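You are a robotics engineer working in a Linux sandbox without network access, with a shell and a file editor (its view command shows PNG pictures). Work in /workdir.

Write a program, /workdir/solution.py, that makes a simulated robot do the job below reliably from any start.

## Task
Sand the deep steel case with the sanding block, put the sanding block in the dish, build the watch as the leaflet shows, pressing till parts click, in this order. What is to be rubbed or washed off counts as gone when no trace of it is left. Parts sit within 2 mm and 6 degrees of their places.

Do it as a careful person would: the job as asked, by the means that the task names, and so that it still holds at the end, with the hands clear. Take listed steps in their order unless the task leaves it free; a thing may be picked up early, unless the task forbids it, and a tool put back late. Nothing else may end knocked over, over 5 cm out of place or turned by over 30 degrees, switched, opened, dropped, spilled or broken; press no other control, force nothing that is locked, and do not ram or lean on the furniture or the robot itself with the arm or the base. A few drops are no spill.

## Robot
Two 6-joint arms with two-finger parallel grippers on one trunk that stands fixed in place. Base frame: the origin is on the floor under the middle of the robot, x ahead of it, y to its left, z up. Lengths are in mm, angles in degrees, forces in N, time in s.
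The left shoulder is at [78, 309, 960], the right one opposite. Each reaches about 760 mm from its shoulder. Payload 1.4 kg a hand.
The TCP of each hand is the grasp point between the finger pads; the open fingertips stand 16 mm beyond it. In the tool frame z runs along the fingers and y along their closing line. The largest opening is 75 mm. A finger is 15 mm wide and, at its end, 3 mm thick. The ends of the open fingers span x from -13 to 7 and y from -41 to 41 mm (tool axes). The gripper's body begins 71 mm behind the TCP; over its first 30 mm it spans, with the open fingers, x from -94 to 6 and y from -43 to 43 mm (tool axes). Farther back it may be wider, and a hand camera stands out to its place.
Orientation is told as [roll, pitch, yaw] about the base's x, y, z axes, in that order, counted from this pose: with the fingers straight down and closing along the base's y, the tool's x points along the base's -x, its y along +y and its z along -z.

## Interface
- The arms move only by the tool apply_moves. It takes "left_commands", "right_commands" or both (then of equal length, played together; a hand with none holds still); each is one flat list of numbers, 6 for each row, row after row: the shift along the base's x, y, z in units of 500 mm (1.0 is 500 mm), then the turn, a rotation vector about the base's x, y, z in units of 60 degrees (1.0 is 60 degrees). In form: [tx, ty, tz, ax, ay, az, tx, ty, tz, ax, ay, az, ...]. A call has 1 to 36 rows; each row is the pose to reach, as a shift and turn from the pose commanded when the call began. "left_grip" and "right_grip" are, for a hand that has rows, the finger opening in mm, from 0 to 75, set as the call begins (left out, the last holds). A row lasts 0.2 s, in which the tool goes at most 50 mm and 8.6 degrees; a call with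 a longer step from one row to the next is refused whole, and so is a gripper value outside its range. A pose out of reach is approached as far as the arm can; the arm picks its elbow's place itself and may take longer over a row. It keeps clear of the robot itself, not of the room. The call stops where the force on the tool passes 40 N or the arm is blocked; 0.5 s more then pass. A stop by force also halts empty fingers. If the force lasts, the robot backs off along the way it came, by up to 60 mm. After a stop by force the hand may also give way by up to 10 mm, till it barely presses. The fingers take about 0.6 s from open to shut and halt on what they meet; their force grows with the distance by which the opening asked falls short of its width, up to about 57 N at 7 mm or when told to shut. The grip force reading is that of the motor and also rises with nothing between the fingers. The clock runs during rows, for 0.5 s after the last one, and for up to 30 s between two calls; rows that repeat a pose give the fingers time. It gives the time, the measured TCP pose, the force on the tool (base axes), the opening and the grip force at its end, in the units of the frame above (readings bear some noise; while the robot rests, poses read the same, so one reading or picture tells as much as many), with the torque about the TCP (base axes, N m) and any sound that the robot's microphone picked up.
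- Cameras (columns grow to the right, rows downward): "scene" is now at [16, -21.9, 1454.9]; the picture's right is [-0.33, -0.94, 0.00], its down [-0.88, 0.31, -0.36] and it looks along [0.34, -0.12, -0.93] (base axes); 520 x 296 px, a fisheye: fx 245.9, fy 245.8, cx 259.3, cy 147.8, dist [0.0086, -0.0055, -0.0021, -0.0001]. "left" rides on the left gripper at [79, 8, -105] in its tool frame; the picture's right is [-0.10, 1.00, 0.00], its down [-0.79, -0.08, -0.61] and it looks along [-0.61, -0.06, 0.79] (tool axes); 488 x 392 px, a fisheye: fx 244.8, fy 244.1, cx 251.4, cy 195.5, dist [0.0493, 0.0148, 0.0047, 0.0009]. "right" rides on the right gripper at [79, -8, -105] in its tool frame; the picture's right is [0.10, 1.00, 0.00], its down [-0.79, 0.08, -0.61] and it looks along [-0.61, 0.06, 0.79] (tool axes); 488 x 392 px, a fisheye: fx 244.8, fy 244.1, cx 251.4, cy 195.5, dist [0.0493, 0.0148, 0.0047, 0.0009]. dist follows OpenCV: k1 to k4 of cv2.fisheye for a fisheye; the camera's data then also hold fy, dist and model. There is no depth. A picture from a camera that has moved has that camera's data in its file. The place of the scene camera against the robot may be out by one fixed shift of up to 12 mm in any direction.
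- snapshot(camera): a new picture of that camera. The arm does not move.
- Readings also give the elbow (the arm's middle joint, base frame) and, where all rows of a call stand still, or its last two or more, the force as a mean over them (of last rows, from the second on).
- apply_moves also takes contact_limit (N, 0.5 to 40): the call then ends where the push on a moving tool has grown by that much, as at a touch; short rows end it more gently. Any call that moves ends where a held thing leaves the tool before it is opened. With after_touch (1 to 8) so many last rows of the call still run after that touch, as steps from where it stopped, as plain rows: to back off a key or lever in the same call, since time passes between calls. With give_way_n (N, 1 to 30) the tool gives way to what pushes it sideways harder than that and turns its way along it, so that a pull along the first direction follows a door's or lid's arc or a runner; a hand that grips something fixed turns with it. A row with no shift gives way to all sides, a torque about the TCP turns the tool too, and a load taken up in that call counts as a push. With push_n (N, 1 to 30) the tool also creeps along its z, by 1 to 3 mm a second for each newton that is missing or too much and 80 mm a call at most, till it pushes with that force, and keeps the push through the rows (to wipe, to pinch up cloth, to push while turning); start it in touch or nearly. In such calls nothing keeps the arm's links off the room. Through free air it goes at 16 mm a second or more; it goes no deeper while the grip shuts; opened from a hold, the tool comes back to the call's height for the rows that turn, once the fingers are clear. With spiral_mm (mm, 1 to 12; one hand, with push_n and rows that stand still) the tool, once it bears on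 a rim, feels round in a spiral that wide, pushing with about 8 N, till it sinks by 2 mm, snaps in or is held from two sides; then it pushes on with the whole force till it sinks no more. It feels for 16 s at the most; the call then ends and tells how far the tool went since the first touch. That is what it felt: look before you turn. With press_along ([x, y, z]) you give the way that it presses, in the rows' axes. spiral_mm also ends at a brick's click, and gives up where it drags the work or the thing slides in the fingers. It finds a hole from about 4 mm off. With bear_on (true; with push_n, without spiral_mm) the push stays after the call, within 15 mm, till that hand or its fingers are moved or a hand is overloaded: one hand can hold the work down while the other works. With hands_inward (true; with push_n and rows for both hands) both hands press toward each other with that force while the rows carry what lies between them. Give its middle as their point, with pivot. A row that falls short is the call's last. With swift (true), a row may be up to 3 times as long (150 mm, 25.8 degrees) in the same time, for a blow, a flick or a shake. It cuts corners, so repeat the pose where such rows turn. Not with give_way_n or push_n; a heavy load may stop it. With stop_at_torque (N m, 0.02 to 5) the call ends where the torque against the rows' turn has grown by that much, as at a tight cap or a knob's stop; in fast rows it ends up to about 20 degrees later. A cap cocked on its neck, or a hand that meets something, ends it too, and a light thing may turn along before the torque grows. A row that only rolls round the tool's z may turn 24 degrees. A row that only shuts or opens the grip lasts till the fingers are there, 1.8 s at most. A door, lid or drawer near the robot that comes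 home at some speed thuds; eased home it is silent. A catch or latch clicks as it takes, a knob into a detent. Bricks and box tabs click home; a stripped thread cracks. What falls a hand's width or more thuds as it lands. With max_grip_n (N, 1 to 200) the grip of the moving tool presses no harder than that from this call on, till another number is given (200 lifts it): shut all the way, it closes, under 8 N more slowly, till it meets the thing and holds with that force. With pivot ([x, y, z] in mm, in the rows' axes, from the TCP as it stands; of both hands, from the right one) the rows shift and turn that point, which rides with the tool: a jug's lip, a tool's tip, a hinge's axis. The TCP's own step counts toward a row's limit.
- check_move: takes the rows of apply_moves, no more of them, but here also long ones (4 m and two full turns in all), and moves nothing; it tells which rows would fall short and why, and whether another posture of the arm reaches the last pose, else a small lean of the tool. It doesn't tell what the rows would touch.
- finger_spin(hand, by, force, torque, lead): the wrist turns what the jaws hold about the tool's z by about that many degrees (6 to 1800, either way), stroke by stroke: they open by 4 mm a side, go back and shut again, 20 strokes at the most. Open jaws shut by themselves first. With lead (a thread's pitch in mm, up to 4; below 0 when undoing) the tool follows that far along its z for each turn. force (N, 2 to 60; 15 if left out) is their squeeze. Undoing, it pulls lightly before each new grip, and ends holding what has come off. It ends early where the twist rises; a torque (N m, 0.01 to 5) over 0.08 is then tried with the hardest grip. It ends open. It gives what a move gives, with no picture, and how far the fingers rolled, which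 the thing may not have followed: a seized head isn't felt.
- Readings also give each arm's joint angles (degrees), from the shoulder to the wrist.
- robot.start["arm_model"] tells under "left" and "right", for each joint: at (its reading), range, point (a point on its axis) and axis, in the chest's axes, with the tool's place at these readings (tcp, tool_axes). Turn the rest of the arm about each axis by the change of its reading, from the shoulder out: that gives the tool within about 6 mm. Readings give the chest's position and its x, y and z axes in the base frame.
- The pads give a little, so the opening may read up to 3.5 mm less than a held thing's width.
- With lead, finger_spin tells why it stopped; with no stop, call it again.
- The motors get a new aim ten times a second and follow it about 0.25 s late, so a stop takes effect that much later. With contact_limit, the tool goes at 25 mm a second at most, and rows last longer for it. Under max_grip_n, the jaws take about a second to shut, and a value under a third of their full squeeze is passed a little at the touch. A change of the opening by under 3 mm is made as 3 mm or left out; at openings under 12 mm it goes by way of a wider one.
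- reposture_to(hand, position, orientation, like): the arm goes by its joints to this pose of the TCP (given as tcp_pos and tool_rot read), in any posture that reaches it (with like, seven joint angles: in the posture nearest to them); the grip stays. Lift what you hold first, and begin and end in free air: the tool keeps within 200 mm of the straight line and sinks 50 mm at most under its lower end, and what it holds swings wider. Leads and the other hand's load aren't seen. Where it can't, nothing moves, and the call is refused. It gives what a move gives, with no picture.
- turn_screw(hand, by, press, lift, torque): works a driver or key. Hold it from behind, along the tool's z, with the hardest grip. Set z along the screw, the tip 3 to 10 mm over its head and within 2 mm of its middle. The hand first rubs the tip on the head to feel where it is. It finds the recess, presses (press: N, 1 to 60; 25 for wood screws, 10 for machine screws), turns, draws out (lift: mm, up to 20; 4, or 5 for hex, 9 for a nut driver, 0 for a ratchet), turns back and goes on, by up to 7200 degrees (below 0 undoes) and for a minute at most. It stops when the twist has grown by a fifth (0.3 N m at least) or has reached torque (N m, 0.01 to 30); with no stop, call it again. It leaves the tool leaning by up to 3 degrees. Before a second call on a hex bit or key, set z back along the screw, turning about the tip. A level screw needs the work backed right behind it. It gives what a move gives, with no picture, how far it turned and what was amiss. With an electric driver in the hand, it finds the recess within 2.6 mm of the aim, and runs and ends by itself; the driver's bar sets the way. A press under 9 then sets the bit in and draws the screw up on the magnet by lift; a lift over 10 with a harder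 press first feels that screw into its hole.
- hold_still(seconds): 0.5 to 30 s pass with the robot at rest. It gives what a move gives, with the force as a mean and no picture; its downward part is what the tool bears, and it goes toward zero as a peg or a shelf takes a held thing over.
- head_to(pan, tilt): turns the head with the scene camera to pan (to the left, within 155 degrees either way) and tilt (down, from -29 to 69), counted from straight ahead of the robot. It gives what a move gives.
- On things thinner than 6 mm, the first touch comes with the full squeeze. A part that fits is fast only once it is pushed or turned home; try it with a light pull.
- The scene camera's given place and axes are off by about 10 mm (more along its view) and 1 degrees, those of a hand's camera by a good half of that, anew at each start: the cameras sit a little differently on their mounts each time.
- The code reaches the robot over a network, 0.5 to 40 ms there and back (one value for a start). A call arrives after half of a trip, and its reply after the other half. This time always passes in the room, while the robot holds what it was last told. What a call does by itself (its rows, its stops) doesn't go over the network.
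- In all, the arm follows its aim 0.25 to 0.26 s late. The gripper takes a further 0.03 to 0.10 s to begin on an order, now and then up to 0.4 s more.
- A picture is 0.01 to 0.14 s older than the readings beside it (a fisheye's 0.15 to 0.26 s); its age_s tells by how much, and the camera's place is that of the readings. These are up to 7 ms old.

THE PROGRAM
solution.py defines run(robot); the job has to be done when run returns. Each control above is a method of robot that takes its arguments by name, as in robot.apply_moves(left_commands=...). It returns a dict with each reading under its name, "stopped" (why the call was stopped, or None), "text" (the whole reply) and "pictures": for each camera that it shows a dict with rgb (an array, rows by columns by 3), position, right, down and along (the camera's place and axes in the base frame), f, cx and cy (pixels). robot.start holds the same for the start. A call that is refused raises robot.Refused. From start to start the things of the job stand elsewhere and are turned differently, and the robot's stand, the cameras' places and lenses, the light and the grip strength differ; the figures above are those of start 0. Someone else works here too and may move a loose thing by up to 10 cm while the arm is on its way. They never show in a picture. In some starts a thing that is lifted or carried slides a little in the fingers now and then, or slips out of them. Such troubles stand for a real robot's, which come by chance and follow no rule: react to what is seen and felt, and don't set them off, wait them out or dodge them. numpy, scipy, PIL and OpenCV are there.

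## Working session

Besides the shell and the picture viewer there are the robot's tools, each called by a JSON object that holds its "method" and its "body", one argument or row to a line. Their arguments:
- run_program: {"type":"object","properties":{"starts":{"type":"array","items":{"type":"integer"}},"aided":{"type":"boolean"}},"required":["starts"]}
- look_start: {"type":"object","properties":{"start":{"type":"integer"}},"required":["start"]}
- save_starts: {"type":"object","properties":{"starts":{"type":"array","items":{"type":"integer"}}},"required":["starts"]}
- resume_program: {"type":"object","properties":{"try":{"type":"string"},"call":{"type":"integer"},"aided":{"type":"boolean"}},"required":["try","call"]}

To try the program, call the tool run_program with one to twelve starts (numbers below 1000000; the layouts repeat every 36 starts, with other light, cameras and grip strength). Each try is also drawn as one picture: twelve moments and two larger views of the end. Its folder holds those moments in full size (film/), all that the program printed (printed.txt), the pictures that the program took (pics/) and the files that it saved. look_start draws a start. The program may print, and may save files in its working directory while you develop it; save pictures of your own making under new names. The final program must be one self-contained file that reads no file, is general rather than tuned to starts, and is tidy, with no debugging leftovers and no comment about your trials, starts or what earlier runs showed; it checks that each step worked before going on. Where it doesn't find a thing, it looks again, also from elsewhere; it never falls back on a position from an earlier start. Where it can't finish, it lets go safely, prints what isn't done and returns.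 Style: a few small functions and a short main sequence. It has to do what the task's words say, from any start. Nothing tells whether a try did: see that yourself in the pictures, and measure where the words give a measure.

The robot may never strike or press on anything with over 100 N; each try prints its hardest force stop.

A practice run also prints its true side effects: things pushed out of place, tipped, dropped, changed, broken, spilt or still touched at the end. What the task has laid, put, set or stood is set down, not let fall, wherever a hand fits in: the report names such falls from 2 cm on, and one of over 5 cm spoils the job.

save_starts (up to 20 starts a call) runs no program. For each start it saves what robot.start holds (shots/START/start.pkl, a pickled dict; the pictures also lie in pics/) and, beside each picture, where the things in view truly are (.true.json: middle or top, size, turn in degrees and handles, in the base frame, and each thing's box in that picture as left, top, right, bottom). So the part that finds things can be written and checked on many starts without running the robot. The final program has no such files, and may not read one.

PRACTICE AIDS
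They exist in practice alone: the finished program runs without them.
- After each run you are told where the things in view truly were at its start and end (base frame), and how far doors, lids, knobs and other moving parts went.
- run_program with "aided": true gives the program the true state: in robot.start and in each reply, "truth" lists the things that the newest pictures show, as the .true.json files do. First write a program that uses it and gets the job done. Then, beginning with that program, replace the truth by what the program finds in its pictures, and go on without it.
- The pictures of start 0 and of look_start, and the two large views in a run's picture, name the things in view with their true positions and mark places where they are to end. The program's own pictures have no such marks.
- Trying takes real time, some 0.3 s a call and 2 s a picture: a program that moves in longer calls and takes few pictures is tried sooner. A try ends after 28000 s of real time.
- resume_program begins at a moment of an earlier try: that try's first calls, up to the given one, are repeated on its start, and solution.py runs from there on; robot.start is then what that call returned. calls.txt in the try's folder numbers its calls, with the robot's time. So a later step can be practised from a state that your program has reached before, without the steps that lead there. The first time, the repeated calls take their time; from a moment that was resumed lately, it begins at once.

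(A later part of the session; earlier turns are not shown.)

{"method": "run_program", "body": {
  "starts": [1124,1125,1128,1130,1131,1134,1136,1139],
  "aided": true
}}

```text
start 1124: the program ran to its end; ended at 1058 s after 791 calls; force stops 0; side effects: none; picture: runs/078_start1124/film.png
truly, at the start (base frame, mm): sanding block middle [316.0, -62.0, 751.0], turned -97.0 degrees; deep steel case middle [472.0, -50.0, 768.0], turned -90.0 degrees; dish top [465.0, -259.0, 744.0], turned 71.0 degrees; movement ring middle [410.0, 213.0, 759.0], turned -88.0 degrees; dial movement middle [413.0, 143.0, 760.0], turned -158.0 degrees; domed watch glass middle [354.0, 211.0, 759.0], turned -88.0 degrees; fluted bezel middle [357.0, 141.0, 760.0], turned -88.0 degrees; buckle strap middle [383.0, -67.0, 742.0], turned -80.0 degrees; tail strap middle [355.0, -252.0, 759.0], turned -83.0 degrees; strap rest middle [334.0, -255.0, 748.0], turned -83.0 degrees; dish middle [465.0, -259.0, 747.0], turned 71.0 degrees; watch parts board middle [383.0, 177.0, 749.0], turned -88.0 degrees; red tin middle [390.0, -495.0, 752.0], turned -80.0 degrees; watch leaflet middle [704.0, -110.0, 873.0], turned -88.0 degrees; strap carton middle [510.0, -500.0, 749.0], turned -6.0 degrees
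truly, at the end (base frame, mm): sanding block middle [316.0, -62.0, 751.0], turned -97.0 degrees; deep steel case middle [472.0, -51.0, 768.0], turned -98.0 degrees; dish top [465.0, -259.0, 744.0], turned 71.0 degrees; movement ring middle [410.0, 213.0, 759.0], turned -88.0 degrees; dial movement middle [413.0, 143.0, 760.0], turned -158.0 degrees; domed watch glass middle [354.0, 211.0, 759.0], turned -88.0 degrees; fluted bezel middle [357.0, 141.0, 760.0], turned -88.0 degrees; buckle strap middle [383.0, -67.0, 742.0], turned -80.0 degrees; tail strap middle [465.0, -132.0, 765.0], turned -92.0 degrees; dish middle [465.0, -259.0, 747.0], turned 71.0 degrees; strap rest middle [334.0, -255.0, 748.0], turned -83.0 degrees; watch leaflet middle [704.0, -110.0, 873.0], turned -88.0 degrees; watch parts board middle [383.0, 177.0, 749.0], turned -88.0 degrees; red tin middle [390.0, -495.0, 752.0], turned -80.0 degrees; strap carton middle [510.0, -500.0, 749.0], turned -6.0 degrees
truly, parts that move: parcel box left front ear turns from 90 (shut) to 0 (open) degrees: -0 at the start, -0 to -0 on the way, -0 at the end; parcel box left side turns from 90 (shut) to 0 (open) degrees: 0 at the start, 0 to 0 on the way, 0 at the end

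start 1125: the program ran to its end; ended at 1103 s after 519 calls; force stops 0; side effects: none; picture: runs/078_start1125/film.png
truly, at the start (base frame, mm): sanding block middle [366.0, 153.0, 751.0], turned -59.0 degrees; deep steel case middle [472.0, 50.0, 768.0], turned -90.0 degrees; dish top [480.0, -175.0, 744.0], turned -90.0 degrees; movement ring middle [398.0, 317.0, 759.0], turned -75.0 degrees; dial movement middle [416.0, 250.0, 760.0], turned -145.0 degrees; domed watch glass middle [344.0, 303.0, 759.0], turned -75.0 degrees; fluted bezel middle [363.0, 235.0, 760.0], turned -75.0 degrees; buckle strap middle [427.0, -199.0, 742.0], turned 97.0 degrees; tail strap middle [362.0, -67.0, 759.0], turned -111.0 degrees; strap rest middle [341.0, -60.0, 748.0], turned -111.0 degrees; watch parts board middle [380.0, 276.0, 749.0], turned -75.0 degrees; dish middle [480.0, -175.0, 747.0], turned -90.0 degrees; watch leaflet middle [663.0, -36.0, 873.0], turned -94.0 degrees; red tin middle [390.0, -395.0, 752.0], turned -80.0 degrees
truly, at the end (base frame, mm): sanding block middle [366.0, 153.0, 751.0], turned -59.0 degrees; deep steel case middle [472.0, 50.0, 768.0], turned -90.0 degrees; dish top [480.0, -175.0, 744.0], turned -90.0 degrees; movement ring middle [398.0, 317.0, 759.0], turned -75.0 degrees; dial movement middle [416.0, 250.0, 760.0], turned -145.0 degrees; domed watch glass middle [344.0, 303.0, 759.0], turned -75.0 degrees; fluted bezel middle [363.0, 235.0, 760.0], turned -75.0 degrees; buckle strap middle [427.0, -199.0, 742.0], turned 97.0 degrees; tail strap middle [483.0, -29.0, 760.0], turned -76.0 degrees; dish middle [480.0, -175.0, 747.0], turned -90.0 degrees; strap rest middle [342.0, -60.0, 748.0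], turned -111.0 degrees; watch leaflet middle [663.0, -36.0, 873.0], turned -94.0 degrees; watch parts board middle [380.0, 276.0, 749.0], turned -75.0 degrees; red tin middle [390.0, -395.0, 752.0], turned -80.0 degrees; strap carton middle [510.0, -400.0, 749.0], turned -6.0 degrees; parcel box left side middle [461.0, -492.0, 741.0], turned to 0.0 degrees (shut 90.0, open 0.0)
truly, parts that move: parcel box left front ear turns from 90 (shut) to 0 (open) degrees: -0 at the start, -0 to -0 on the way, -0 at the end; parcel box left side turns from 90 (shut) to 0 (open) degrees: 0 at the start, 0 to 0 on the way, 0 at the end; parcel box inner wall turns from 90 (shut) to 0 (open) degrees: 0 at the start, 0 to 0 on the way, 0 at the end; parcel box wall top turns from 90 (shut) to 0 (open) degrees: -0 at the start, -0 to -0 on the way, -0 at the end; parcel box front wall turns from 90 (shut) to 0 (open) degrees: -0 at the start, -0 to -0 on the way, -0 at the end; parcel box left back ear turns from 90 (shut) to 0 (open) degrees: 0 at the start, 0 to 0 on the way, 0 at the end; parcel box left lid wing turns from 90 (shut) to 0 (open) degrees: 0 at the start, 0 to 0 on the way, 0 at the end
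the tail strap is not to be seen
the left arm can't reach
the tail strap is not to be seen

start 1128: the program ran to its end; ended at 731 s after 405 calls; force stops 0; side effects: none; picture: runs/078_start1128/film.png
truly, at the start (base frame, mm): sanding block middle [324.0, -40.0, 751.0], turned 22.0 degrees; deep steel case middle [472.0, 0.0, 768.0], turned -90.0 degrees; dish top [480.0, -225.0, 744.0], turned -90.0 degrees; movement ring middle [487.0, 216.0, 759.0], turned -98.0 degrees; dial movement middle [477.0, 146.0, 760.0], turned -168.0 degrees; domed watch glass middle [432.0, 224.0, 759.0], turned -98.0 degrees; fluted bezel middle [422.0, 154.0, 760.0], turned -98.0 degrees; buckle strap middle [305.0, -131.0, 759.0], turned -32.0 degrees; tail strap middle [362.0, -152.0, 759.0], turned -79.0 degrees; strap rest middle [341.0, -157.0, 748.0], turned -79.0 degrees; watch parts board middle [455.0, 185.0, 749.0], turned -98.0 degrees; dish middle [480.0, -225.0, 747.0], turned -90.0 degrees; red tin middle [390.0, -445.0, 752.0], turned -80.0 degrees
truly, at the end (base frame, mm): sanding block middle [324.0, -40.0, 751.0], turned 22.0 degrees; deep steel case middle [471.0, 0.0, 768.0], turned -92.0 degrees; dish top [480.0, -225.0, 744.0], turned -90.0 degrees; dial movement middle [477.0, 146.0, 760.0], turned -168.0 degrees; fluted bezel middle [422.0, 154.0, 760.0], turned -98.0 degrees; buckle strap middle [306.0, -132.0, 759.0], turned -30.0 degrees; tail strap middle [488.0, -81.0, 759.0], turned -85.0 degrees; dish middle [480.0, -225.0, 747.0], turned -90.0 degrees; strap rest middle [341.0, -157.0, 748.0], turned -79.0 degrees; watch leaflet middle [719.0, -111.0, 873.0], turned -108.0 degrees; watch parts board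 middle [455.0, 185.0, 749.0], turned -98.0 degrees; strap carton middle [510.0, -450.0, 749.0], turned -6.0 degrees; red tin middle [390.0, -445.0, 752.0], turned -80.0 degrees
truly, parts that move: parcel box left front ear turns from 90 (shut) to 0 (open) degrees: -0 at the start, -0 to -0 on the way, -0 at the end; parcel box left side turns from 90 (shut) to 0 (open) degrees: 0 at the start, 0 to 0 on the way, 0 at the end; parcel box inner wall turns from 90 (shut) to 0 (open) degrees: 0 at the start, 0 to 0 on the way, 0 at the end; parcel box wall top turns from 90 (shut) to 0 (open) degrees: -0 at the start, -0 to -0 on the way, -0 at the end; parcel box front wall turns from 90 (shut) to 0 (open) degrees: -0 at the start, -0 to -0 on the way, -0 at the end; parcel box left back ear turns from 90 (shut) to 0 (open) degrees: 0 at the start, 0 to 0 on the way, 0 at the end
the right arm can't reach
no hold on the tail strap serves
the tail strap slipped out

start 1130: the program ran to its end; ended at 1140 s after 725 calls; force stops 0; side effects: none; picture: runs/078_start1130/film.png
truly, at the start (base frame, mm): sanding block middle [344.0, -4.0, 751.0], turned -68.0 degrees; deep steel case middle [472.0, 0.0, 768.0], turned -90.0 degrees; dish top [480.0, -225.0, 744.0], turned -90.0 degrees; movement ring middle [378.0, 211.0, 759.0], turned -90.0 degrees; dial movement middle [378.0, 141.0, 760.0], turned -160.0 degrees; domed watch glass middle [322.0, 211.0, 759.0], turned -90.0 degrees; fluted bezel middle [322.0, 141.0, 760.0], turned -90.0 degrees; buckle strap middle [435.0, -121.0, 748.0], turned -50.0 degrees; tail strap middle [366.0, -200.0, 759.0], turned -83.0 degrees; watch parts board middle [350.0, 176.0, 749.0], turned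 -90.0 degrees; strap rest middle [344.0, -203.0, 748.0], turned -83.0 degrees; dish middle [480.0, -225.0, 747.0], turned -90.0 degrees
truly, at the end (base frame, mm): sanding block middle [344.0, -4.0, 751.0], turned -68.0 degrees; deep steel case middle [472.0, -1.0, 768.0], turned -98.0 degrees; dish top [480.0, -225.0, 744.0], turned -90.0 degrees; movement ring middle [378.0, 211.0, 759.0], turned -90.0 degrees; dial movement middle [378.0, 141.0, 760.0], turned -160.0 degrees; domed watch glass middle [322.0, 211.0, 759.0], turned -90.0 degrees; fluted bezel middle [322.0, 141.0, 760.0], turned -90.0 degrees; buckle strap middle [435.0, -121.0, 748.0], turned -50.0 degrees; tail strap middle [493.0, -79.0, 756.0], turned -90.0 degrees; dish middle [480.0, -225.0, 747.0], turned -90.0 degrees; watch leaflet middle [688.0, -94.0, 873.0], turned -83.0 degrees; strap rest middle [344.0, -203.0, 748.0], turned -83.0 degrees; watch parts board middle [350.0, 176.0, 749.0], turned -90.0 degrees; strap carton middle [510.0, -450.0, 749.0], turned -6.0 degrees; red tin middle [390.0, -445.0, 752.0], turned -80.0 degrees
truly, parts that move: parcel box left front ear turns from 90 (shut) to 0 (open) degrees: -0 at the start, -0 to -0 on the way, -0 at the end; parcel box left side turns from 90 (shut) to 0 (open) degrees: 0 at the start, 0 to 0 on the way, 0 at the end; parcel box inner wall turns from 90 (shut) to 0 (open) degrees: 0 at the start, 0 to 0 on the way, 0 at the end; parcel box wall top turns from 90 (shut) to 0 (open) degrees: -0 at the start, -0 to -0 on the way, -0 at the end
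the right arm does not get to its place
the right arm does not get to its place
the right arm can't reach

start 1131: the program ran to its end; ended at 1141 s after 800 calls; force stops 0; side effects: none; picture: runs/078_start1131/film.png
truly, at the start (base frame, mm): sanding block middle [324.0, -31.0, 751.0], turned 71.0 degrees; deep steel case middle [472.0, 50.0, 768.0], turned -90.0 degrees; dish top [480.0, -175.0, 744.0], turned -90.0 degrees; movement ring middle [484.0, 259.0, 759.0], turned -93.0 degrees; dial movement middle [481.0, 189.0, 760.0], turned -163.0 degrees; domed watch glass middle [428.0, 262.0, 759.0], turned -93.0 degrees; fluted bezel middle [425.0, 192.0, 760.0], turned -93.0 degrees; buckle strap middle [372.0, 36.0, 742.0], turned 164.0 degrees; tail strap middle [373.0, -201.0, 759.0], turned -79.0 degrees; strap rest middle [351.0, -206.0, 748.0], turned -79.0 degrees; watch parts board middle [455.0, 226.0, 749.0], turned -93.0 degrees; dish middle [480.0, -175.0, 747.0], turned -90.0 degrees; watch leaflet middle [642.0, 79.0, 873.0], turned -87.0 degrees; red tin middle [390.0, -395.0, 752.0], turned -80.0 degrees
truly, at the end (base frame, mm): sanding block middle [324.0, -31.0, 751.0], turned 71.0 degrees; deep steel case middle [472.0, 49.0, 768.0], turned -92.0 degrees; dish top [480.0, -175.0, 744.0], turned -90.0 degrees; dial movement middle [481.0, 189.0, 760.0], turned -163.0 degrees; fluted bezel middle [425.0, 192.0, 760.0], turned -93.0 degrees; buckle strap middle [372.0, 36.0, 742.0], turned 164.0 degrees; tail strap middle [489.0, -32.0, 756.0], turned -69.0 degrees; dish middle [480.0, -175.0, 747.0], turned -90.0 degrees; watch leaflet middle [650.0, 78.0, 873.0], turned -87.0 degrees; strap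 rest middle [351.0, -206.0, 748.0], turned -79.0 degrees; watch parts board middle [455.0, 226.0, 749.0], turned -93.0 degrees; strap carton middle [510.0, -400.0, 749.0], turned -6.0 degrees; red tin middle [390.0, -395.0, 752.0], turned -80.0 degrees
truly, parts that move: parcel box left front ear turns from 90 (shut) to 0 (open) degrees: -0 at the start, -0 to -0 on the way, -0 at the end; parcel box left side turns from 90 (shut) to 0 (open) degrees: 0 at the start, 0 to 0 on the way, 0 at the end; parcel box inner wall turns from 90 (shut) to 0 (open) degrees: 0 at the start, 0 to 0 on the way, 0 at the end; parcel box wall top turns from 90 (shut) to 0 (open) degrees: -0 at the start, -0 to -0 on the way, -0 at the end; parcel box front wall turns from 90 (shut) to 0 (open) degrees: -0 at the start, -0 to -0 on the way, -0 at the end; parcel box left back ear turns from 90 (shut) to 0 (open) degrees: 0 at the start, 0 to 0 on the way, 0 at the end; parcel box left lid wing turns from 90 (shut) to 0 (open) degrees: 0 at the start, 0 to 0 on the way, 0 at the end

start 1134: the program ran to its end; ended at 1083 s after 757 calls; force stops 0; side effects: none; picture: runs/078_start1134/film.png
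truly, at the start (base frame, mm): sanding block middle [348.0, -130.0, 751.0], turned -142.0 degrees; deep steel case middle [472.0, -50.0, 768.0], turned -90.0 degrees; dish top [480.0, -275.0, 744.0], turned -90.0 degrees; movement ring middle [397.0, 113.0, 759.0], turned -114.0 degrees; dial movement middle [370.0, 49.0, 760.0], turned 176.0 degrees; domed watch glass middle [346.0, 136.0, 759.0], turned -114.0 degrees; fluted bezel middle [318.0, 72.0, 760.0], turned -114.0 degrees; buckle strap middle [303.0, -244.0, 742.0], turned 73.0 degrees; tail strap middle [371.0, -293.0, 759.0], turned -107.0 degrees; watch parts board middle [358.0, 93.0, 749.0], turned -114.0 degrees; strap rest middle [349.0, -288.0, 748.0], turned -107.0 degrees; dish middle [480.0, -275.0, 747.0], turned -90.0 degrees; watch leaflet middle [671.0, -88.0, 873.0], turned -89.0 degrees; red tin middle [390.0, -495.0, 752.0], turned -80.0 degrees
truly, at the end (base frame, mm): sanding block middle [348.0, -130.0, 751.0], turned -142.0 degrees; deep steel case middle [472.0, -51.0, 768.0], turned -97.0 degrees; dish top [480.0, -275.0, 744.0], turned -90.0 degrees; movement ring middle [397.0, 113.0, 759.0], turned -114.0 degrees; dial movement middle [370.0, 49.0, 760.0], turned 176.0 degrees; domed watch glass middle [346.0, 136.0, 759.0], turned -114.0 degrees; fluted bezel middle [318.0, 72.0, 760.0], turned -114.0 degrees; buckle strap middle [303.0, -244.0, 742.0], turned 73.0 degrees; tail strap middle [466.0, -132.0, 765.0], turned -91.0 degrees; dish middle [480.0, -275.0, 747.0], turned -90.0 degrees; strap rest middle [350.0, -288.0, 748.0], turned -107.0 degrees; watch leaflet middle [671.0, -88.0, 873.0], turned -89.0 degrees; watch parts board middle [358.0, 93.0, 749.0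], turned -114.0 degrees; red tin middle [390.0, -495.0, 752.0], turned -80.0 degrees; strap carton middle [510.0, -500.0, 749.0], turned -6.0 degrees
truly, parts that move: parcel box left front ear turns from 90 (shut) to 0 (open) degrees: -0 at the start, -0 to -0 on the way, -0 at the end; parcel box left side turns from 90 (shut) to 0 (open) degrees: 0 at the start, 0 to 0 on the way, 0 at the end; parcel box inner wall turns from 90 (shut) to 0 (open) degrees: 0 at the start, 0 to 0 on the way, 0 at the end; parcel box left back ear turns from 90 (shut) to 0 (open) degrees: 0 at the start, 0 to 0 on the way, 0 at the end
no hold on the tail strap serves

start 1136: the program ran to its end; ended at 1042 s after 713 calls; force stops 0; side effects: none; picture: runs/078_start1136/film.png
truly, at the start (base frame, mm): sanding block middle [354.0, -3.0, 751.0], turned 40.0 degrees; deep steel case middle [472.0, 50.0, 768.0], turned -90.0 degrees; dish top [462.0, -198.0, 744.0], turned -84.0 degrees; movement ring middle [413.0, 270.0, 759.0], turned -127.0 degrees; dial movement middle [371.0, 214.0, 760.0], turned 163.0 degrees; domed watch glass middle [368.0, 303.0, 759.0], turned -127.0 degrees; fluted bezel middle [326.0, 248.0, 760.0], turned -127.0 degrees; buckle strap middle [481.0, -122.0, 752.0], turned -131.0 degrees; tail strap middle [369.0, -174.0, 759.0], turned -83.0 degrees; strap rest middle [348.0, -178.0, 748.0], turned -83.0 degrees; watch parts board middle [370.0, 259.0, 749.0], turned -127.0 degrees; dish middle [462.0, -198.0, 747.0], turned -84.0 degrees; red tin middle [390.0, -395.0, 752.0], turned -80.0 degrees; watch leaflet middle [688.0, -5.0, 873.0], turned -89.0 degrees; strap carton middle [510.0, -400.0, 749.0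], turned -6.0 degrees
truly, at the end (base frame, mm): sanding block middle [354.0, -3.0, 751.0], turned 40.0 degrees; deep steel case middle [472.0, 49.0, 768.0], turned -96.0 degrees; dish top [462.0, -198.0, 744.0], turned -84.0 degrees; movement ring middle [413.0, 270.0, 759.0], turned -127.0 degrees; dial movement middle [371.0, 214.0, 760.0], turned 163.0 degrees; domed watch glass middle [368.0, 303.0, 759.0], turned -127.0 degrees; fluted bezel middle [326.0, 248.0, 760.0], turned -127.0 degrees; buckle strap middle [480.0, -122.0, 752.0], turned -131.0 degrees; tail strap middle [462.0, -31.0, 765.0], turned -95.0 degrees; dish middle [462.0, -198.0, 747.0], turned -84.0 degrees; strap rest middle [348.0, -178.0, 748.0], turned -83.0 degrees; watch leaflet middle [688.0, -5.0, 873.0], turned -89.0 degrees; watch parts board middle [370.0, 259.0, 749.0], turned -127.0 degrees; red tin middle [390.0, -395.0, 752.0], turned -80.0 degrees; strap carton middle [510.0, -400.0, 749.0], turned -6.0 degrees
truly, parts that move: parcel box left front ear turns from 90 (shut) to 0 (open) degrees: -0 at the start, -0 to -0 on the way, -0 at the end; parcel box left side turns from 90 (shut) to 0 (open) degrees: 0 at the start, 0 to 0 on the way, 0 at the end; parcel box inner wall turns from 90 (shut) to 0 (open) degrees: 0 at the start, 0 to 0 on the way, 0 at the end; parcel box wall top turns from 90 (shut) to 0 (open) degrees: -0 at the start, -0 to -0 on the way, -0 at the end; parcel box front wall turns from 90 (shut) to 0 (open) degrees: -0 at the start, -0 to -0 on the way, -0 at the end

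start 1139: the program ran to its end; ended at 1049 s after 725 calls; force stops 0; side effects: none; picture: runs/078_start1139/film.png
truly, at the start (base frame, mm): sanding block middle [313.0, 18.0, 751.0], turned -117.0 degrees; deep steel case middle [472.0, 0.0, 768.0], turned -90.0 degrees; dish top [513.0, -209.0, 744.0], turned -109.0 degrees; movement ring middle [504.0, 255.0, 759.0], turned -103.0 degrees; dial movement middle [489.0, 186.0, 760.0], turned -173.0 degrees; domed watch glass middle [450.0, 267.0, 759.0], turned -103.0 degrees; fluted bezel middle [435.0, 199.0, 760.0], turned -103.0 degrees; buckle strap middle [496.0, -203.0, 752.0], turned 37.0 degrees; tail strap middle [386.0, -137.0, 759.0], turned -93.0 degrees; strap rest middle [364.0, -137.0, 748.0], turned -93.0 degrees; dish middle [513.0, -209.0, 747.0], turned -109.0 degrees; watch parts board middle [469.0, 227.0, 749.0], turned -103.0 degrees; red tin middle [390.0, -445.0, 752.0], turned -80.0 degrees; strap carton middle [510.0, -450.0, 749.0], turned -6.0 degrees
truly, at the end (base frame, mm): sanding block middle [313.0, 18.0, 751.0], turned -117.0 degrees; deep steel case middle [472.0, -1.0, 768.0], turned -92.0 degrees; dish top [513.0, -209.0, 744.0], turned -109.0 degrees; dial movement middle [489.0, 186.0, 760.0], turned -173.0 degrees; fluted bezel middle [435.0, 199.0, 760.0], turned -103.0 degrees; buckle strap middle [496.0, -203.0, 752.0], turned 37.0 degrees; tail strap middle [466.0, -81.0, 765.0], turned -94.0 degrees; strap rest middle [364.0, -137.0, 748.0], turned -93.0 degrees; dish middle [513.0, -209.0, 747.0], turned -109.0 degrees; watch leaflet middle [716.0, -117.0, 873.0], turned -101.0 degrees; watch parts board middle [469.0, 227.0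, 749.0], turned -103.0 degrees; strap carton middle [510.0, -450.0, 749.0], turned -6.0 degrees
truly, parts that move: parcel box left front ear turns from 90 (shut) to 0 (open) degrees: -0 at the start, -0 to -0 on the way, -0 at the end; parcel box left side turns from 90 (shut) to 0 (open) degrees: 0 at the start, 0 to 0 on the way, 0 at the end; parcel box inner wall turns from 90 (shut) to 0 (open) degrees: 0 at the start, 0 to 0 on the way, 0 at the end; parcel box wall top turns from 90 (shut) to 0 (open) degrees: -0 at the start, -0 to -0 on the way, -0 at the end; parcel box front wall turns from 90 (shut) to 0 (open) degrees: -0 at the start, -0 to -0 on the way, -0 at the end; parcel box left back ear turns from 90 (shut) to 0 (open) degrees: 0 at the start, 0 to 0 on the way, 0 at the end
```

```bash
cd /workdir; for d in runs/078_start*; do echo $d; grep -h 'TRIAL\|GAVE' $d/log.txt | cut -c1-200; done
```

```text
runs/078_start1124
 250.9   TRIAL pitch 0 off 3.8 released [0.4 -22.9 29.7] com [4.1 29.4] roll 0.3 tip [55.7 1.8] -> (array([4.2, -80, 25]), [763.0, 768.0], 0)
 305.1   TRIAL pitch 3 off 3.8 released [0.5 -24.2 28.8] com [6.4 25.8] roll -0.0 tip [54.5 -2.8] -> (array([-0.8, -81, 27]), [762.0, 772.0], 4)
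 374.4   TRIAL pitch 0 off -3.8 released [-2.1 -24.3 28.1] com [-10.2 28.4] roll 0.3 tip [54.7 -5.7] -> (array([-10.8, -80, 25]), [763.0, 768.0], 0)
 449.7   TRIAL pitch 3 off -3.8 released [-2.2 -24.7 29.5] com [-6.7 26.5] roll 0.1 tip [55.6 0.6] -> (array([-6.8, -81, 25]), [763.0, 768.0], 0)
 528.3   TRIAL pitch 0 off 3.8 released [-3.5 -24.9 27.2] com [-0.4 27.2] roll -0.2 tip [55 -3.1] -> (array([1.2, -81, 25]), [763.0, 768.0], 0)
 607.4   TRIAL pitch 3 off 3.8 released [-3.1 -25.3 29.1] com [3.6 25.8] roll -0.0 tip [54.6 -2.9] -> (array([2.2, -81, 25]), [763.0, 768.0], 0)
 672.1   TRIAL pitch 0 off -3.8 released [-3.6 -25.6 28.4] com [-4 28] roll -0.4 tip [55.2 -1.7] -> (array([-2.8, -81, 25]), [763.0, 768.0], 0)
 747.7   TRIAL pitch 3 off -3.8 released [-2.6 -24.4 28.8] com [1.3 25.7] roll -0.1 tip [53.6 -3.3] -> (array([0.2, -81, 27]), [762.0, 771.0], 3)
 805.4   TRIAL pitch 0 off 3.8 released [-1.7 -24.7 28.3] com [4 28.3] roll 0.0 tip [54.7 -1.8] -> (array([2.2, -82, 27]), [762.0, 771.0], 3)
 884.2   TRIAL pitch 3 off 3.8 released [-1.9 -25.4 30.8] com [3.6 27.8] roll -7.1 tip [53.8 -6.7] -> (array([-0.8, -83, 27]), [762.0, 772.0], 4)
 971.4   TRIAL pitch 0 off -3.8 released [-1.9 -24.4 29.4] com [-3.8 29.5] roll -0.0 tip [54.6 -1.4] -> (array([-4.8, -81, 25]), [763.0, 768.0], 0)
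1058.1   TRIAL pitch 3 off -3.8 released [-2.4 -26.1 28.8] com [-4.5 26] roll 0.1 tip [52.7 -3.6] -> (array([-4.8, -82, 25]), [763.0, 768.0], 0)
runs/078_start1125
 221.8   TRIAL pitch 0 off -3.8 released [0 -24.6 28.2] com [-4.2 28] roll -0.2 tip [53.6 1.5] -> (array([-3.8, -81, 25]), [763.0, 768.0], 0)
 282.9   TRIAL pitch 3 off -3.8 released [0.9 -25.4 27.7] com [-3.6 25.1] roll 0.1 tip [56.3 -2.5] -> (array([-4.8, -81, 25]), [763.0, 768.0], 0)
 337.2   TRIAL pitch 0 off 3.8 released [0.9 -24.7 28.7] com [3.9 28.7] roll -0.2 tip [56.5 -1.6] -> (array([4.2, -81, 27]), [762.0, 772.0], 3)
 428.8   TRIAL pitch 3 off 3.8 released [0.1 -24.6 31.7] com [5.4 28.9] roll 0.1 tip [58 -5.5] -> (array([13.2, -79, 20]), [744.0, 776.0], 32)
1102.9   GAVE UP 3 tries have failed
runs/078_start1128
 224.0   TRIAL pitch 0 off -3.8 released [0 -24.2 27] com [-4 26.9] roll -0.3 tip [55.3 4.4] -> (array([-3.8, -81, 25]), [763.0, 768.0], 0)
 313.9   TRIAL pitch 3 off -3.8 released [-0.2 -25 27.5] com [-4.3 24.7] roll -0.1 tip [53.8 -4.4] -> (array([-3.8, -81, 25]), [763.0, 768.0], 0)
 395.9   TRIAL pitch 0 off 3.8 released [-0 -24.3 27.7] com [3.3 27.9] roll -0.3 tip [53.7 -3.7] -> (array([3.2, -81, 25]), [763.0, 768.0], 0)
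 471.6   TRIAL pitch 3 off 3.8 released [0.2 -24.1 29.2] com [7.1 26.5] roll -0.2 tip [55 -3.4] -> (array([18.2, -80, 20]), [745.0, 775.0], 14)
 731.3   GAVE UP 3 tries have failed
runs/078_start1130
 227.7   TRIAL pitch 0 off 3.8 released [-0.3 -25.2 28.9] com [3.4 29] roll -0.2 tip [53.9 1] -> (array([4.2, -81, 25]), [763.0, 768.0], 0)
 287.0   TRIAL pitch 3 off 3.8 released [-0.2 -24.7 29.2] com [1.9 26.5] roll -0.0 tip [54.3 -2.8] -> (array([1.2, -81, 25]), [763.0, 768.0], 0)
 345.5   TRIAL pitch 0 off -3.8 released [-0.2 -24.7 27.6] com [-4 27.4] roll -0.1 tip [55 -1.6] -> (array([-5.8, -81, 25]), [763.0, 768.0], 0)
 400.5   TRIAL pitch 3 off -3.8 released [-2.1 -25 29.1] com [-4.1 25.6] roll -0.3 tip [53.5 -0.8] -> (array([-3.8, -81, 25]), [763.0, 768.0], 0)
 477.9   TRIAL pitch 0 off 3.8 released [-1.5 -23.6 29.2] com [3.8 29.4] roll 0.0 tip [54.9 -5.7] -> (array([3.2, -80, 27]), [762.0, 771.0], 3)
 543.6   TRIAL pitch 3 off 3.8 released [-2.1 -25.1 28.7] com [3.4 25.7] roll -0.2 tip [54.8 -1.9] -> (array([3.2, -82, 27]), [762.0, 771.0], 3)
 630.5   TRIAL pitch 0 off -3.8 released [-1.1 -23.8 29.2] com [-3.1 29] roll -0.2 tip [54.1 -1.8] -> (array([-3.8, -81, 25]), [763.0, 768.0], 0)
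 694.7   TRIAL pitch 3 off -3.8 released [-2.8 -24 28] com [-3.3 25] roll -0.1 tip [54.6 -0.3] -> (array([-3.8, -82, 25]), [763.0, 768.0], 0)
 760.1   TRIAL pitch 0 off 3.8 released [-2.5 -24.9 27.3] com [6.4 27.2] roll -0.3 tip [55.5 -5] -> (array([22.2, -79, 16]), [746.0, 766.0], 8)
1140.0   GAVE UP 3 tries have failed
runs/078_start1131
 236.2   TRIAL pitch 3 off 3.8 released [0 -25.1 29.2] com [3.6 26.2] roll -0.4 tip [53.7 0.8] -> (array([4.2, -80, 25]), [763.0, 768.0], 0)
 324.3   TRIAL pitch 0 off -3.8 released [1 -25.2 28.4] com [-0 28.5] roll -0.1 tip [52.2 -1.6] -> (array([0.2, -81, 25]), [763.0, 768.0], 0)
 409.6   TRIAL pitch 3 off -3.8 released [0.3 -25.1 28.3] com [-3 25.6] roll 0.2 tip [54.5 -4.6] -> (array([-3.8, -81, 25]), [763.0, 768.0], 0)
 494.1   TRIAL pitch 0 off 3.8 released [-0.1 -25.8 28] com [4.3 27.9] roll -0.2 tip [54.1 -3.6] -> (array([5.2, -79, 25]), [763.0, 768.0], 0)
 577.0   TRIAL pitch 3 off 3.8 released [-0.2 -23.8 31.4] com [6 28.6] roll 0.2 tip [54.5 -5.6] -> (array([19.2, -80, 17]), [737.0, 776.0], 31)
 699.8   TRIAL pitch 0 off -3.8 released [-1.5 -24.7 29.7] com [-10.8 29.5] roll 0.1 tip [28.5 1.7] -> (array([-29.8, -84, 8]), [746.0, 750.0], 0)
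 810.8   TRIAL pitch 3 off -3.8 released [-0.7 -24.6 28.6] com [-3.6 25.6] roll -0.1 tip [65.6 1.1] -> (array([-3.8, -80, 25]), [763.0, 768.0], 0)
 889.9   TRIAL pitch 0 off 3.8 released [-0.6 -24.7 29.2] com [3.9 29] roll -0.3 tip [54.1 -5.5] -> (array([4.2, -80, 25]), [763.0, 768.0], 0)
 951.0   TRIAL pitch 3 off 3.8 released [-0.3 -25.4 27.3] com [1.3 24.4] roll -0.2 tip [54.4 -3.9] -> (array([0.2, -83, 27]), [762.0, 772.0], 4)
1006.6   TRIAL pitch 0 off -3.8 released [-0.3 -25.1 29.7] com [-3.9 29.6] roll 0.0 tip [54.7 -5.3] -> (array([-4.8, -82, 25]), [763.0, 768.0], 0)
1073.2   TRIAL pitch 3 off -3.8 released [-2.7 -24.4 29.2] com [-4.1 26.1] roll -0.1 tip [54.4 -4.9] -> (array([-3.8, -82, 25]), [763.0, 768.0], 0)
1141.3   TRIAL pitch 0 off 3.8 released [-0.6 -25.4 29.4] com [8.1 29.2] roll -0.2 tip [55.4 -3.1] -> (array([19.2, -82, 16]), [737.0, 775.0], 31)
runs/078_start1134
 236.8   TRIAL pitch 3 off -3.8 released [0.2 -25.4 30.4] com [-3.8 27.5] roll 0.0 tip [55.5 0.5] -> (array([-4.8, -81, 25]), [763.0, 768.0], 0)
 307.8   TRIAL pitch 0 off 3.8 released [0.1 -24.1 29.6] com [3.7 29.5] roll -0.3 tip [55 -3.5] -> (array([1.2, -81, 25]), [763.0, 768.0], 0)
 367.0   TRIAL pitch 3 off 3.8 released [0.6 -24.3 29.3] com [4.2 26.2] roll 0.1 tip [53.4 -1.1] -> (array([-1.8, -82, 27]), [762.0, 772.0], 4)
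 435.1   TRIAL pitch 0 off -3.8 released [0.1 -24.3 28.2] com [-3.9 28.2] roll -0.2 tip [52.9 -4.1] -> (array([-14.8, -80, 20]), [744.0, 776.0], 29)
 533.2   TRIAL pitch 3 off -3.8 released [0.3 -24.8 28.9] com [-3.8 25.9] roll -0.0 tip [54.9 0.3] -> (array([-18.8, -81, 8]), [746.0, 750.0], 0)
 692.2   TRIAL pitch 0 off 3.8 released [-1.9 -24.4 28.2] com [-1.6 28.1] roll 0.0 tip [53.3 2.2] -> (array([-1.8, -81, 25]), [763.0, 768.0], 0)
 755.7   TRIAL pitch 3 off 3.8 released [-2 -24.9 29] com [3.9 25.9] roll -0.1 tip [54.7 -0.7] -> (array([-1.8, -82, 27]), [762.0, 772.0], 4)
 835.0   TRIAL pitch 0 off -3.8 released [-1.8 -24.6 28.8] com [-3.4 28.7] roll 0.0 tip [55.5 -3.7] -> (array([-2.8, -81, 25]), [763.0, 768.0], 0)
 894.9   TRIAL pitch 3 off -3.8 released [-1.8 -25.4 28] com [-3.5 25.1] roll -0.0 tip [55.1 -5] -> (array([-2.8, -81, 25]), [763.0, 768.0], 0)
 953.7   TRIAL pitch 0 off 3.8 released [-2.3 -23.9 29.2] com [3.6 29.2] roll 0.1 tip [54.3 -3.6] -> (array([-1.8, -81, 25]), [763.0, 768.0], 0)
1015.9   TRIAL pitch 3 off 3.8 released [-1.8 -24.9 29.2] com [4.3 26.3] roll -0.1 tip [55.6 -2.9] -> (array([-1.8, -82, 27]), [762.0, 772.0], 4)
1082.6   TRIAL pitch 0 off -3.8 released [-1.6 -25 28.4] com [-3.6 28.4] roll -0.0 tip [53.8 -0.4] -> (array([-3.8, -82, 25]), [763.0, 768.0], 0)
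runs/078_start1136
 228.9   TRIAL pitch 0 off 3.8 released [0.5 -24.3 28.9] com [4.1 28.8] roll 0.2 tip [54 1] -> (array([4.2, -81, 25]), [763.0, 768.0], 0)
 297.5   TRIAL pitch 3 off 3.8 released [0.9 -24.5 29.2] com [1.7 26.3] roll -0.0 tip [53.7 -3.4] -> (array([1.2, -81, 25]), [763.0, 768.0], 0)
 355.9   TRIAL pitch 0 off -3.8 released [-1.3 -23.8 27.9] com [-10.2 27.9] roll 0.0 tip [54.6 -4] -> (array([-10.8, -80, 25]), [763.0, 768.0], 0)
 418.0   TRIAL pitch 3 off -3.8 released [-1 -24.1 29.2] com [-2.9 26.1] roll -0.2 tip [53.8 0.5] -> (array([-3.8, -81, 25]), [763.0, 768.0], 0)
 481.6   TRIAL pitch 0 off 3.8 released [-1.5 -24.3 29.6] com [5.1 29.6] roll -0.0 tip [54.9 -2.6] -> (array([-0.8, -80, 27]), [761.0, 772.0], 5)
 575.1   TRIAL pitch 3 off 3.8 released [-2.3 -24.7 28.8] com [3.3 25.7] roll -0.3 tip [59.5 -8.2] -> (array([-0.8, -81, 25]), [763.0, 768.0], 0)
 635.1   TRIAL pitch 0 off -3.8 released [-1.5 -24.6 28.8] com [-3.5 28.8] roll -0.1 tip [55 -3.9] -> (array([-3.8, -81, 25]), [763.0, 768.0], 0)
 693.1   TRIAL pitch 3 off -3.8 released [-3 -24.6 29.7] com [-6.4 26.8] roll 0.3 tip [54.8 -2.8] -> (array([-6.8, -81, 25]), [763.0, 768.0], 0)
 763.6   TRIAL pitch 0 off 3.8 released [-3.6 -24.4 28.7] com [3.4 28.4] roll 0.2 tip [55.8 -4.2] -> (array([4.2, -81, 27]), [762.0, 771.0], 3)
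 883.7   TRIAL pitch 3 off 3.8 released [-3.9 -25 28.8] com [3.5 25.8] roll -0.2 tip [55.7 -4.7] -> (array([4.2, -81, 27]), [762.0, 772.0], 4)
 966.5   TRIAL pitch 0 off -3.8 released [-3.4 -24.3 29.5] com [-3.8 29.2] roll 0.1 tip [56.6 -2.3] -> (array([-3.8, -81, 25]), [763.0, 768.0], 0)
1041.8   TRIAL pitch 3 off -3.8 released [-2.4 -24.8 30.3] com [-7.5 27.4] roll 0.3 tip [53.4 -2] -> (array([-7.8, -81, 25]), [763.0, 768.0], 0)
runs/078_start1139
 220.9   TRIAL pitch 0 off 3.8 released [0.3 -24.8 27.9] com [3.7 28] roll -0.2 tip [54.1 0.8] -> (array([4.2, -81, 25]), [763.0, 768.0], 0)
 280.2   TRIAL pitch 3 off 3.8 released [0.4 -24 29.4] com [4.2 26.6] roll -0.2 tip [55 -3.2] -> (array([0.2, -82, 27]), [762.0, 772.0], 4)
 345.4   TRIAL pitch 0 off -3.8 released [0 -24.8 28.2] com [-3.9 28.3] roll -0.4 tip [56.4 -1.8] -> (array([-5.8, -82, 25]), [763.0, 768.0], 0)
 427.4   TRIAL pitch 3 off -3.8 released [0.3 -24.2 31.5] com [-3.5 28.6] roll 0.0 tip [55.1 -4.4] -> (array([-5.8, -81, 25]), [763.0, 768.0], 0)
 502.5   TRIAL pitch 0 off 3.8 released [0.6 -24.5 27.9] com [4.1 28] roll -0.0 tip [53.8 -3.5] -> (array([4.2, -81, 27]), [762.0, 771.0], 3)
 599.3   TRIAL pitch 3 off 3.8 released [-0.1 -24 28.5] com [3.5 25.3] roll -0.3 tip [52.6 -5] -> (array([2.2, -81, 27]), [762.0, 772.0], 4)
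 658.4   TRIAL pitch 0 off -3.8 released [0.2 -24.9 28.5] com [-3.7 28.2] roll -0.1 tip [54.9 -3] -> (array([-4.8, -81, 25]), [763.0, 768.0], 0)
 724.9   TRIAL pitch 3 off -3.8 released [0.4 -24.8 27.9] com [-4 24.9] roll 0.0 tip [53.7 0.2] -> (array([-4.8, -81, 25]), [763.0, 768.0], 0)
 791.1   TRIAL pitch 0 off 3.8 released [0.3 -23.6 30.6] com [3.7 30.3] roll -0.0 tip [54.8 -4] -> (array([24.2, -81, 15]), [738.0, 773.0], 26)
 902.9   TRIAL pitch 3 off 3.8 released [0.5 -23.9 29.8] com [3.4 27.2] roll -0.3 tip [27 5.6] -> (array([4.2, -80, 25]), [763.0, 768.0], 0)
 987.8   TRIAL pitch 0 off -3.8 released [0.7 -24.1 28.1] com [-4.1 28.2] roll 0.0 tip [55.9 -2.7] -> (array([-5.8, -81, 25]), [763.0, 768.0], 0)
1049.4   TRIAL pitch 3 off -3.8 released [0.9 -24.3 28.7] com [-4.1 26.1] roll -0.1 tip [53.6 -2.9] -> (array([-3.8, -81, 25]), [763.0, 768.0], 0)
```

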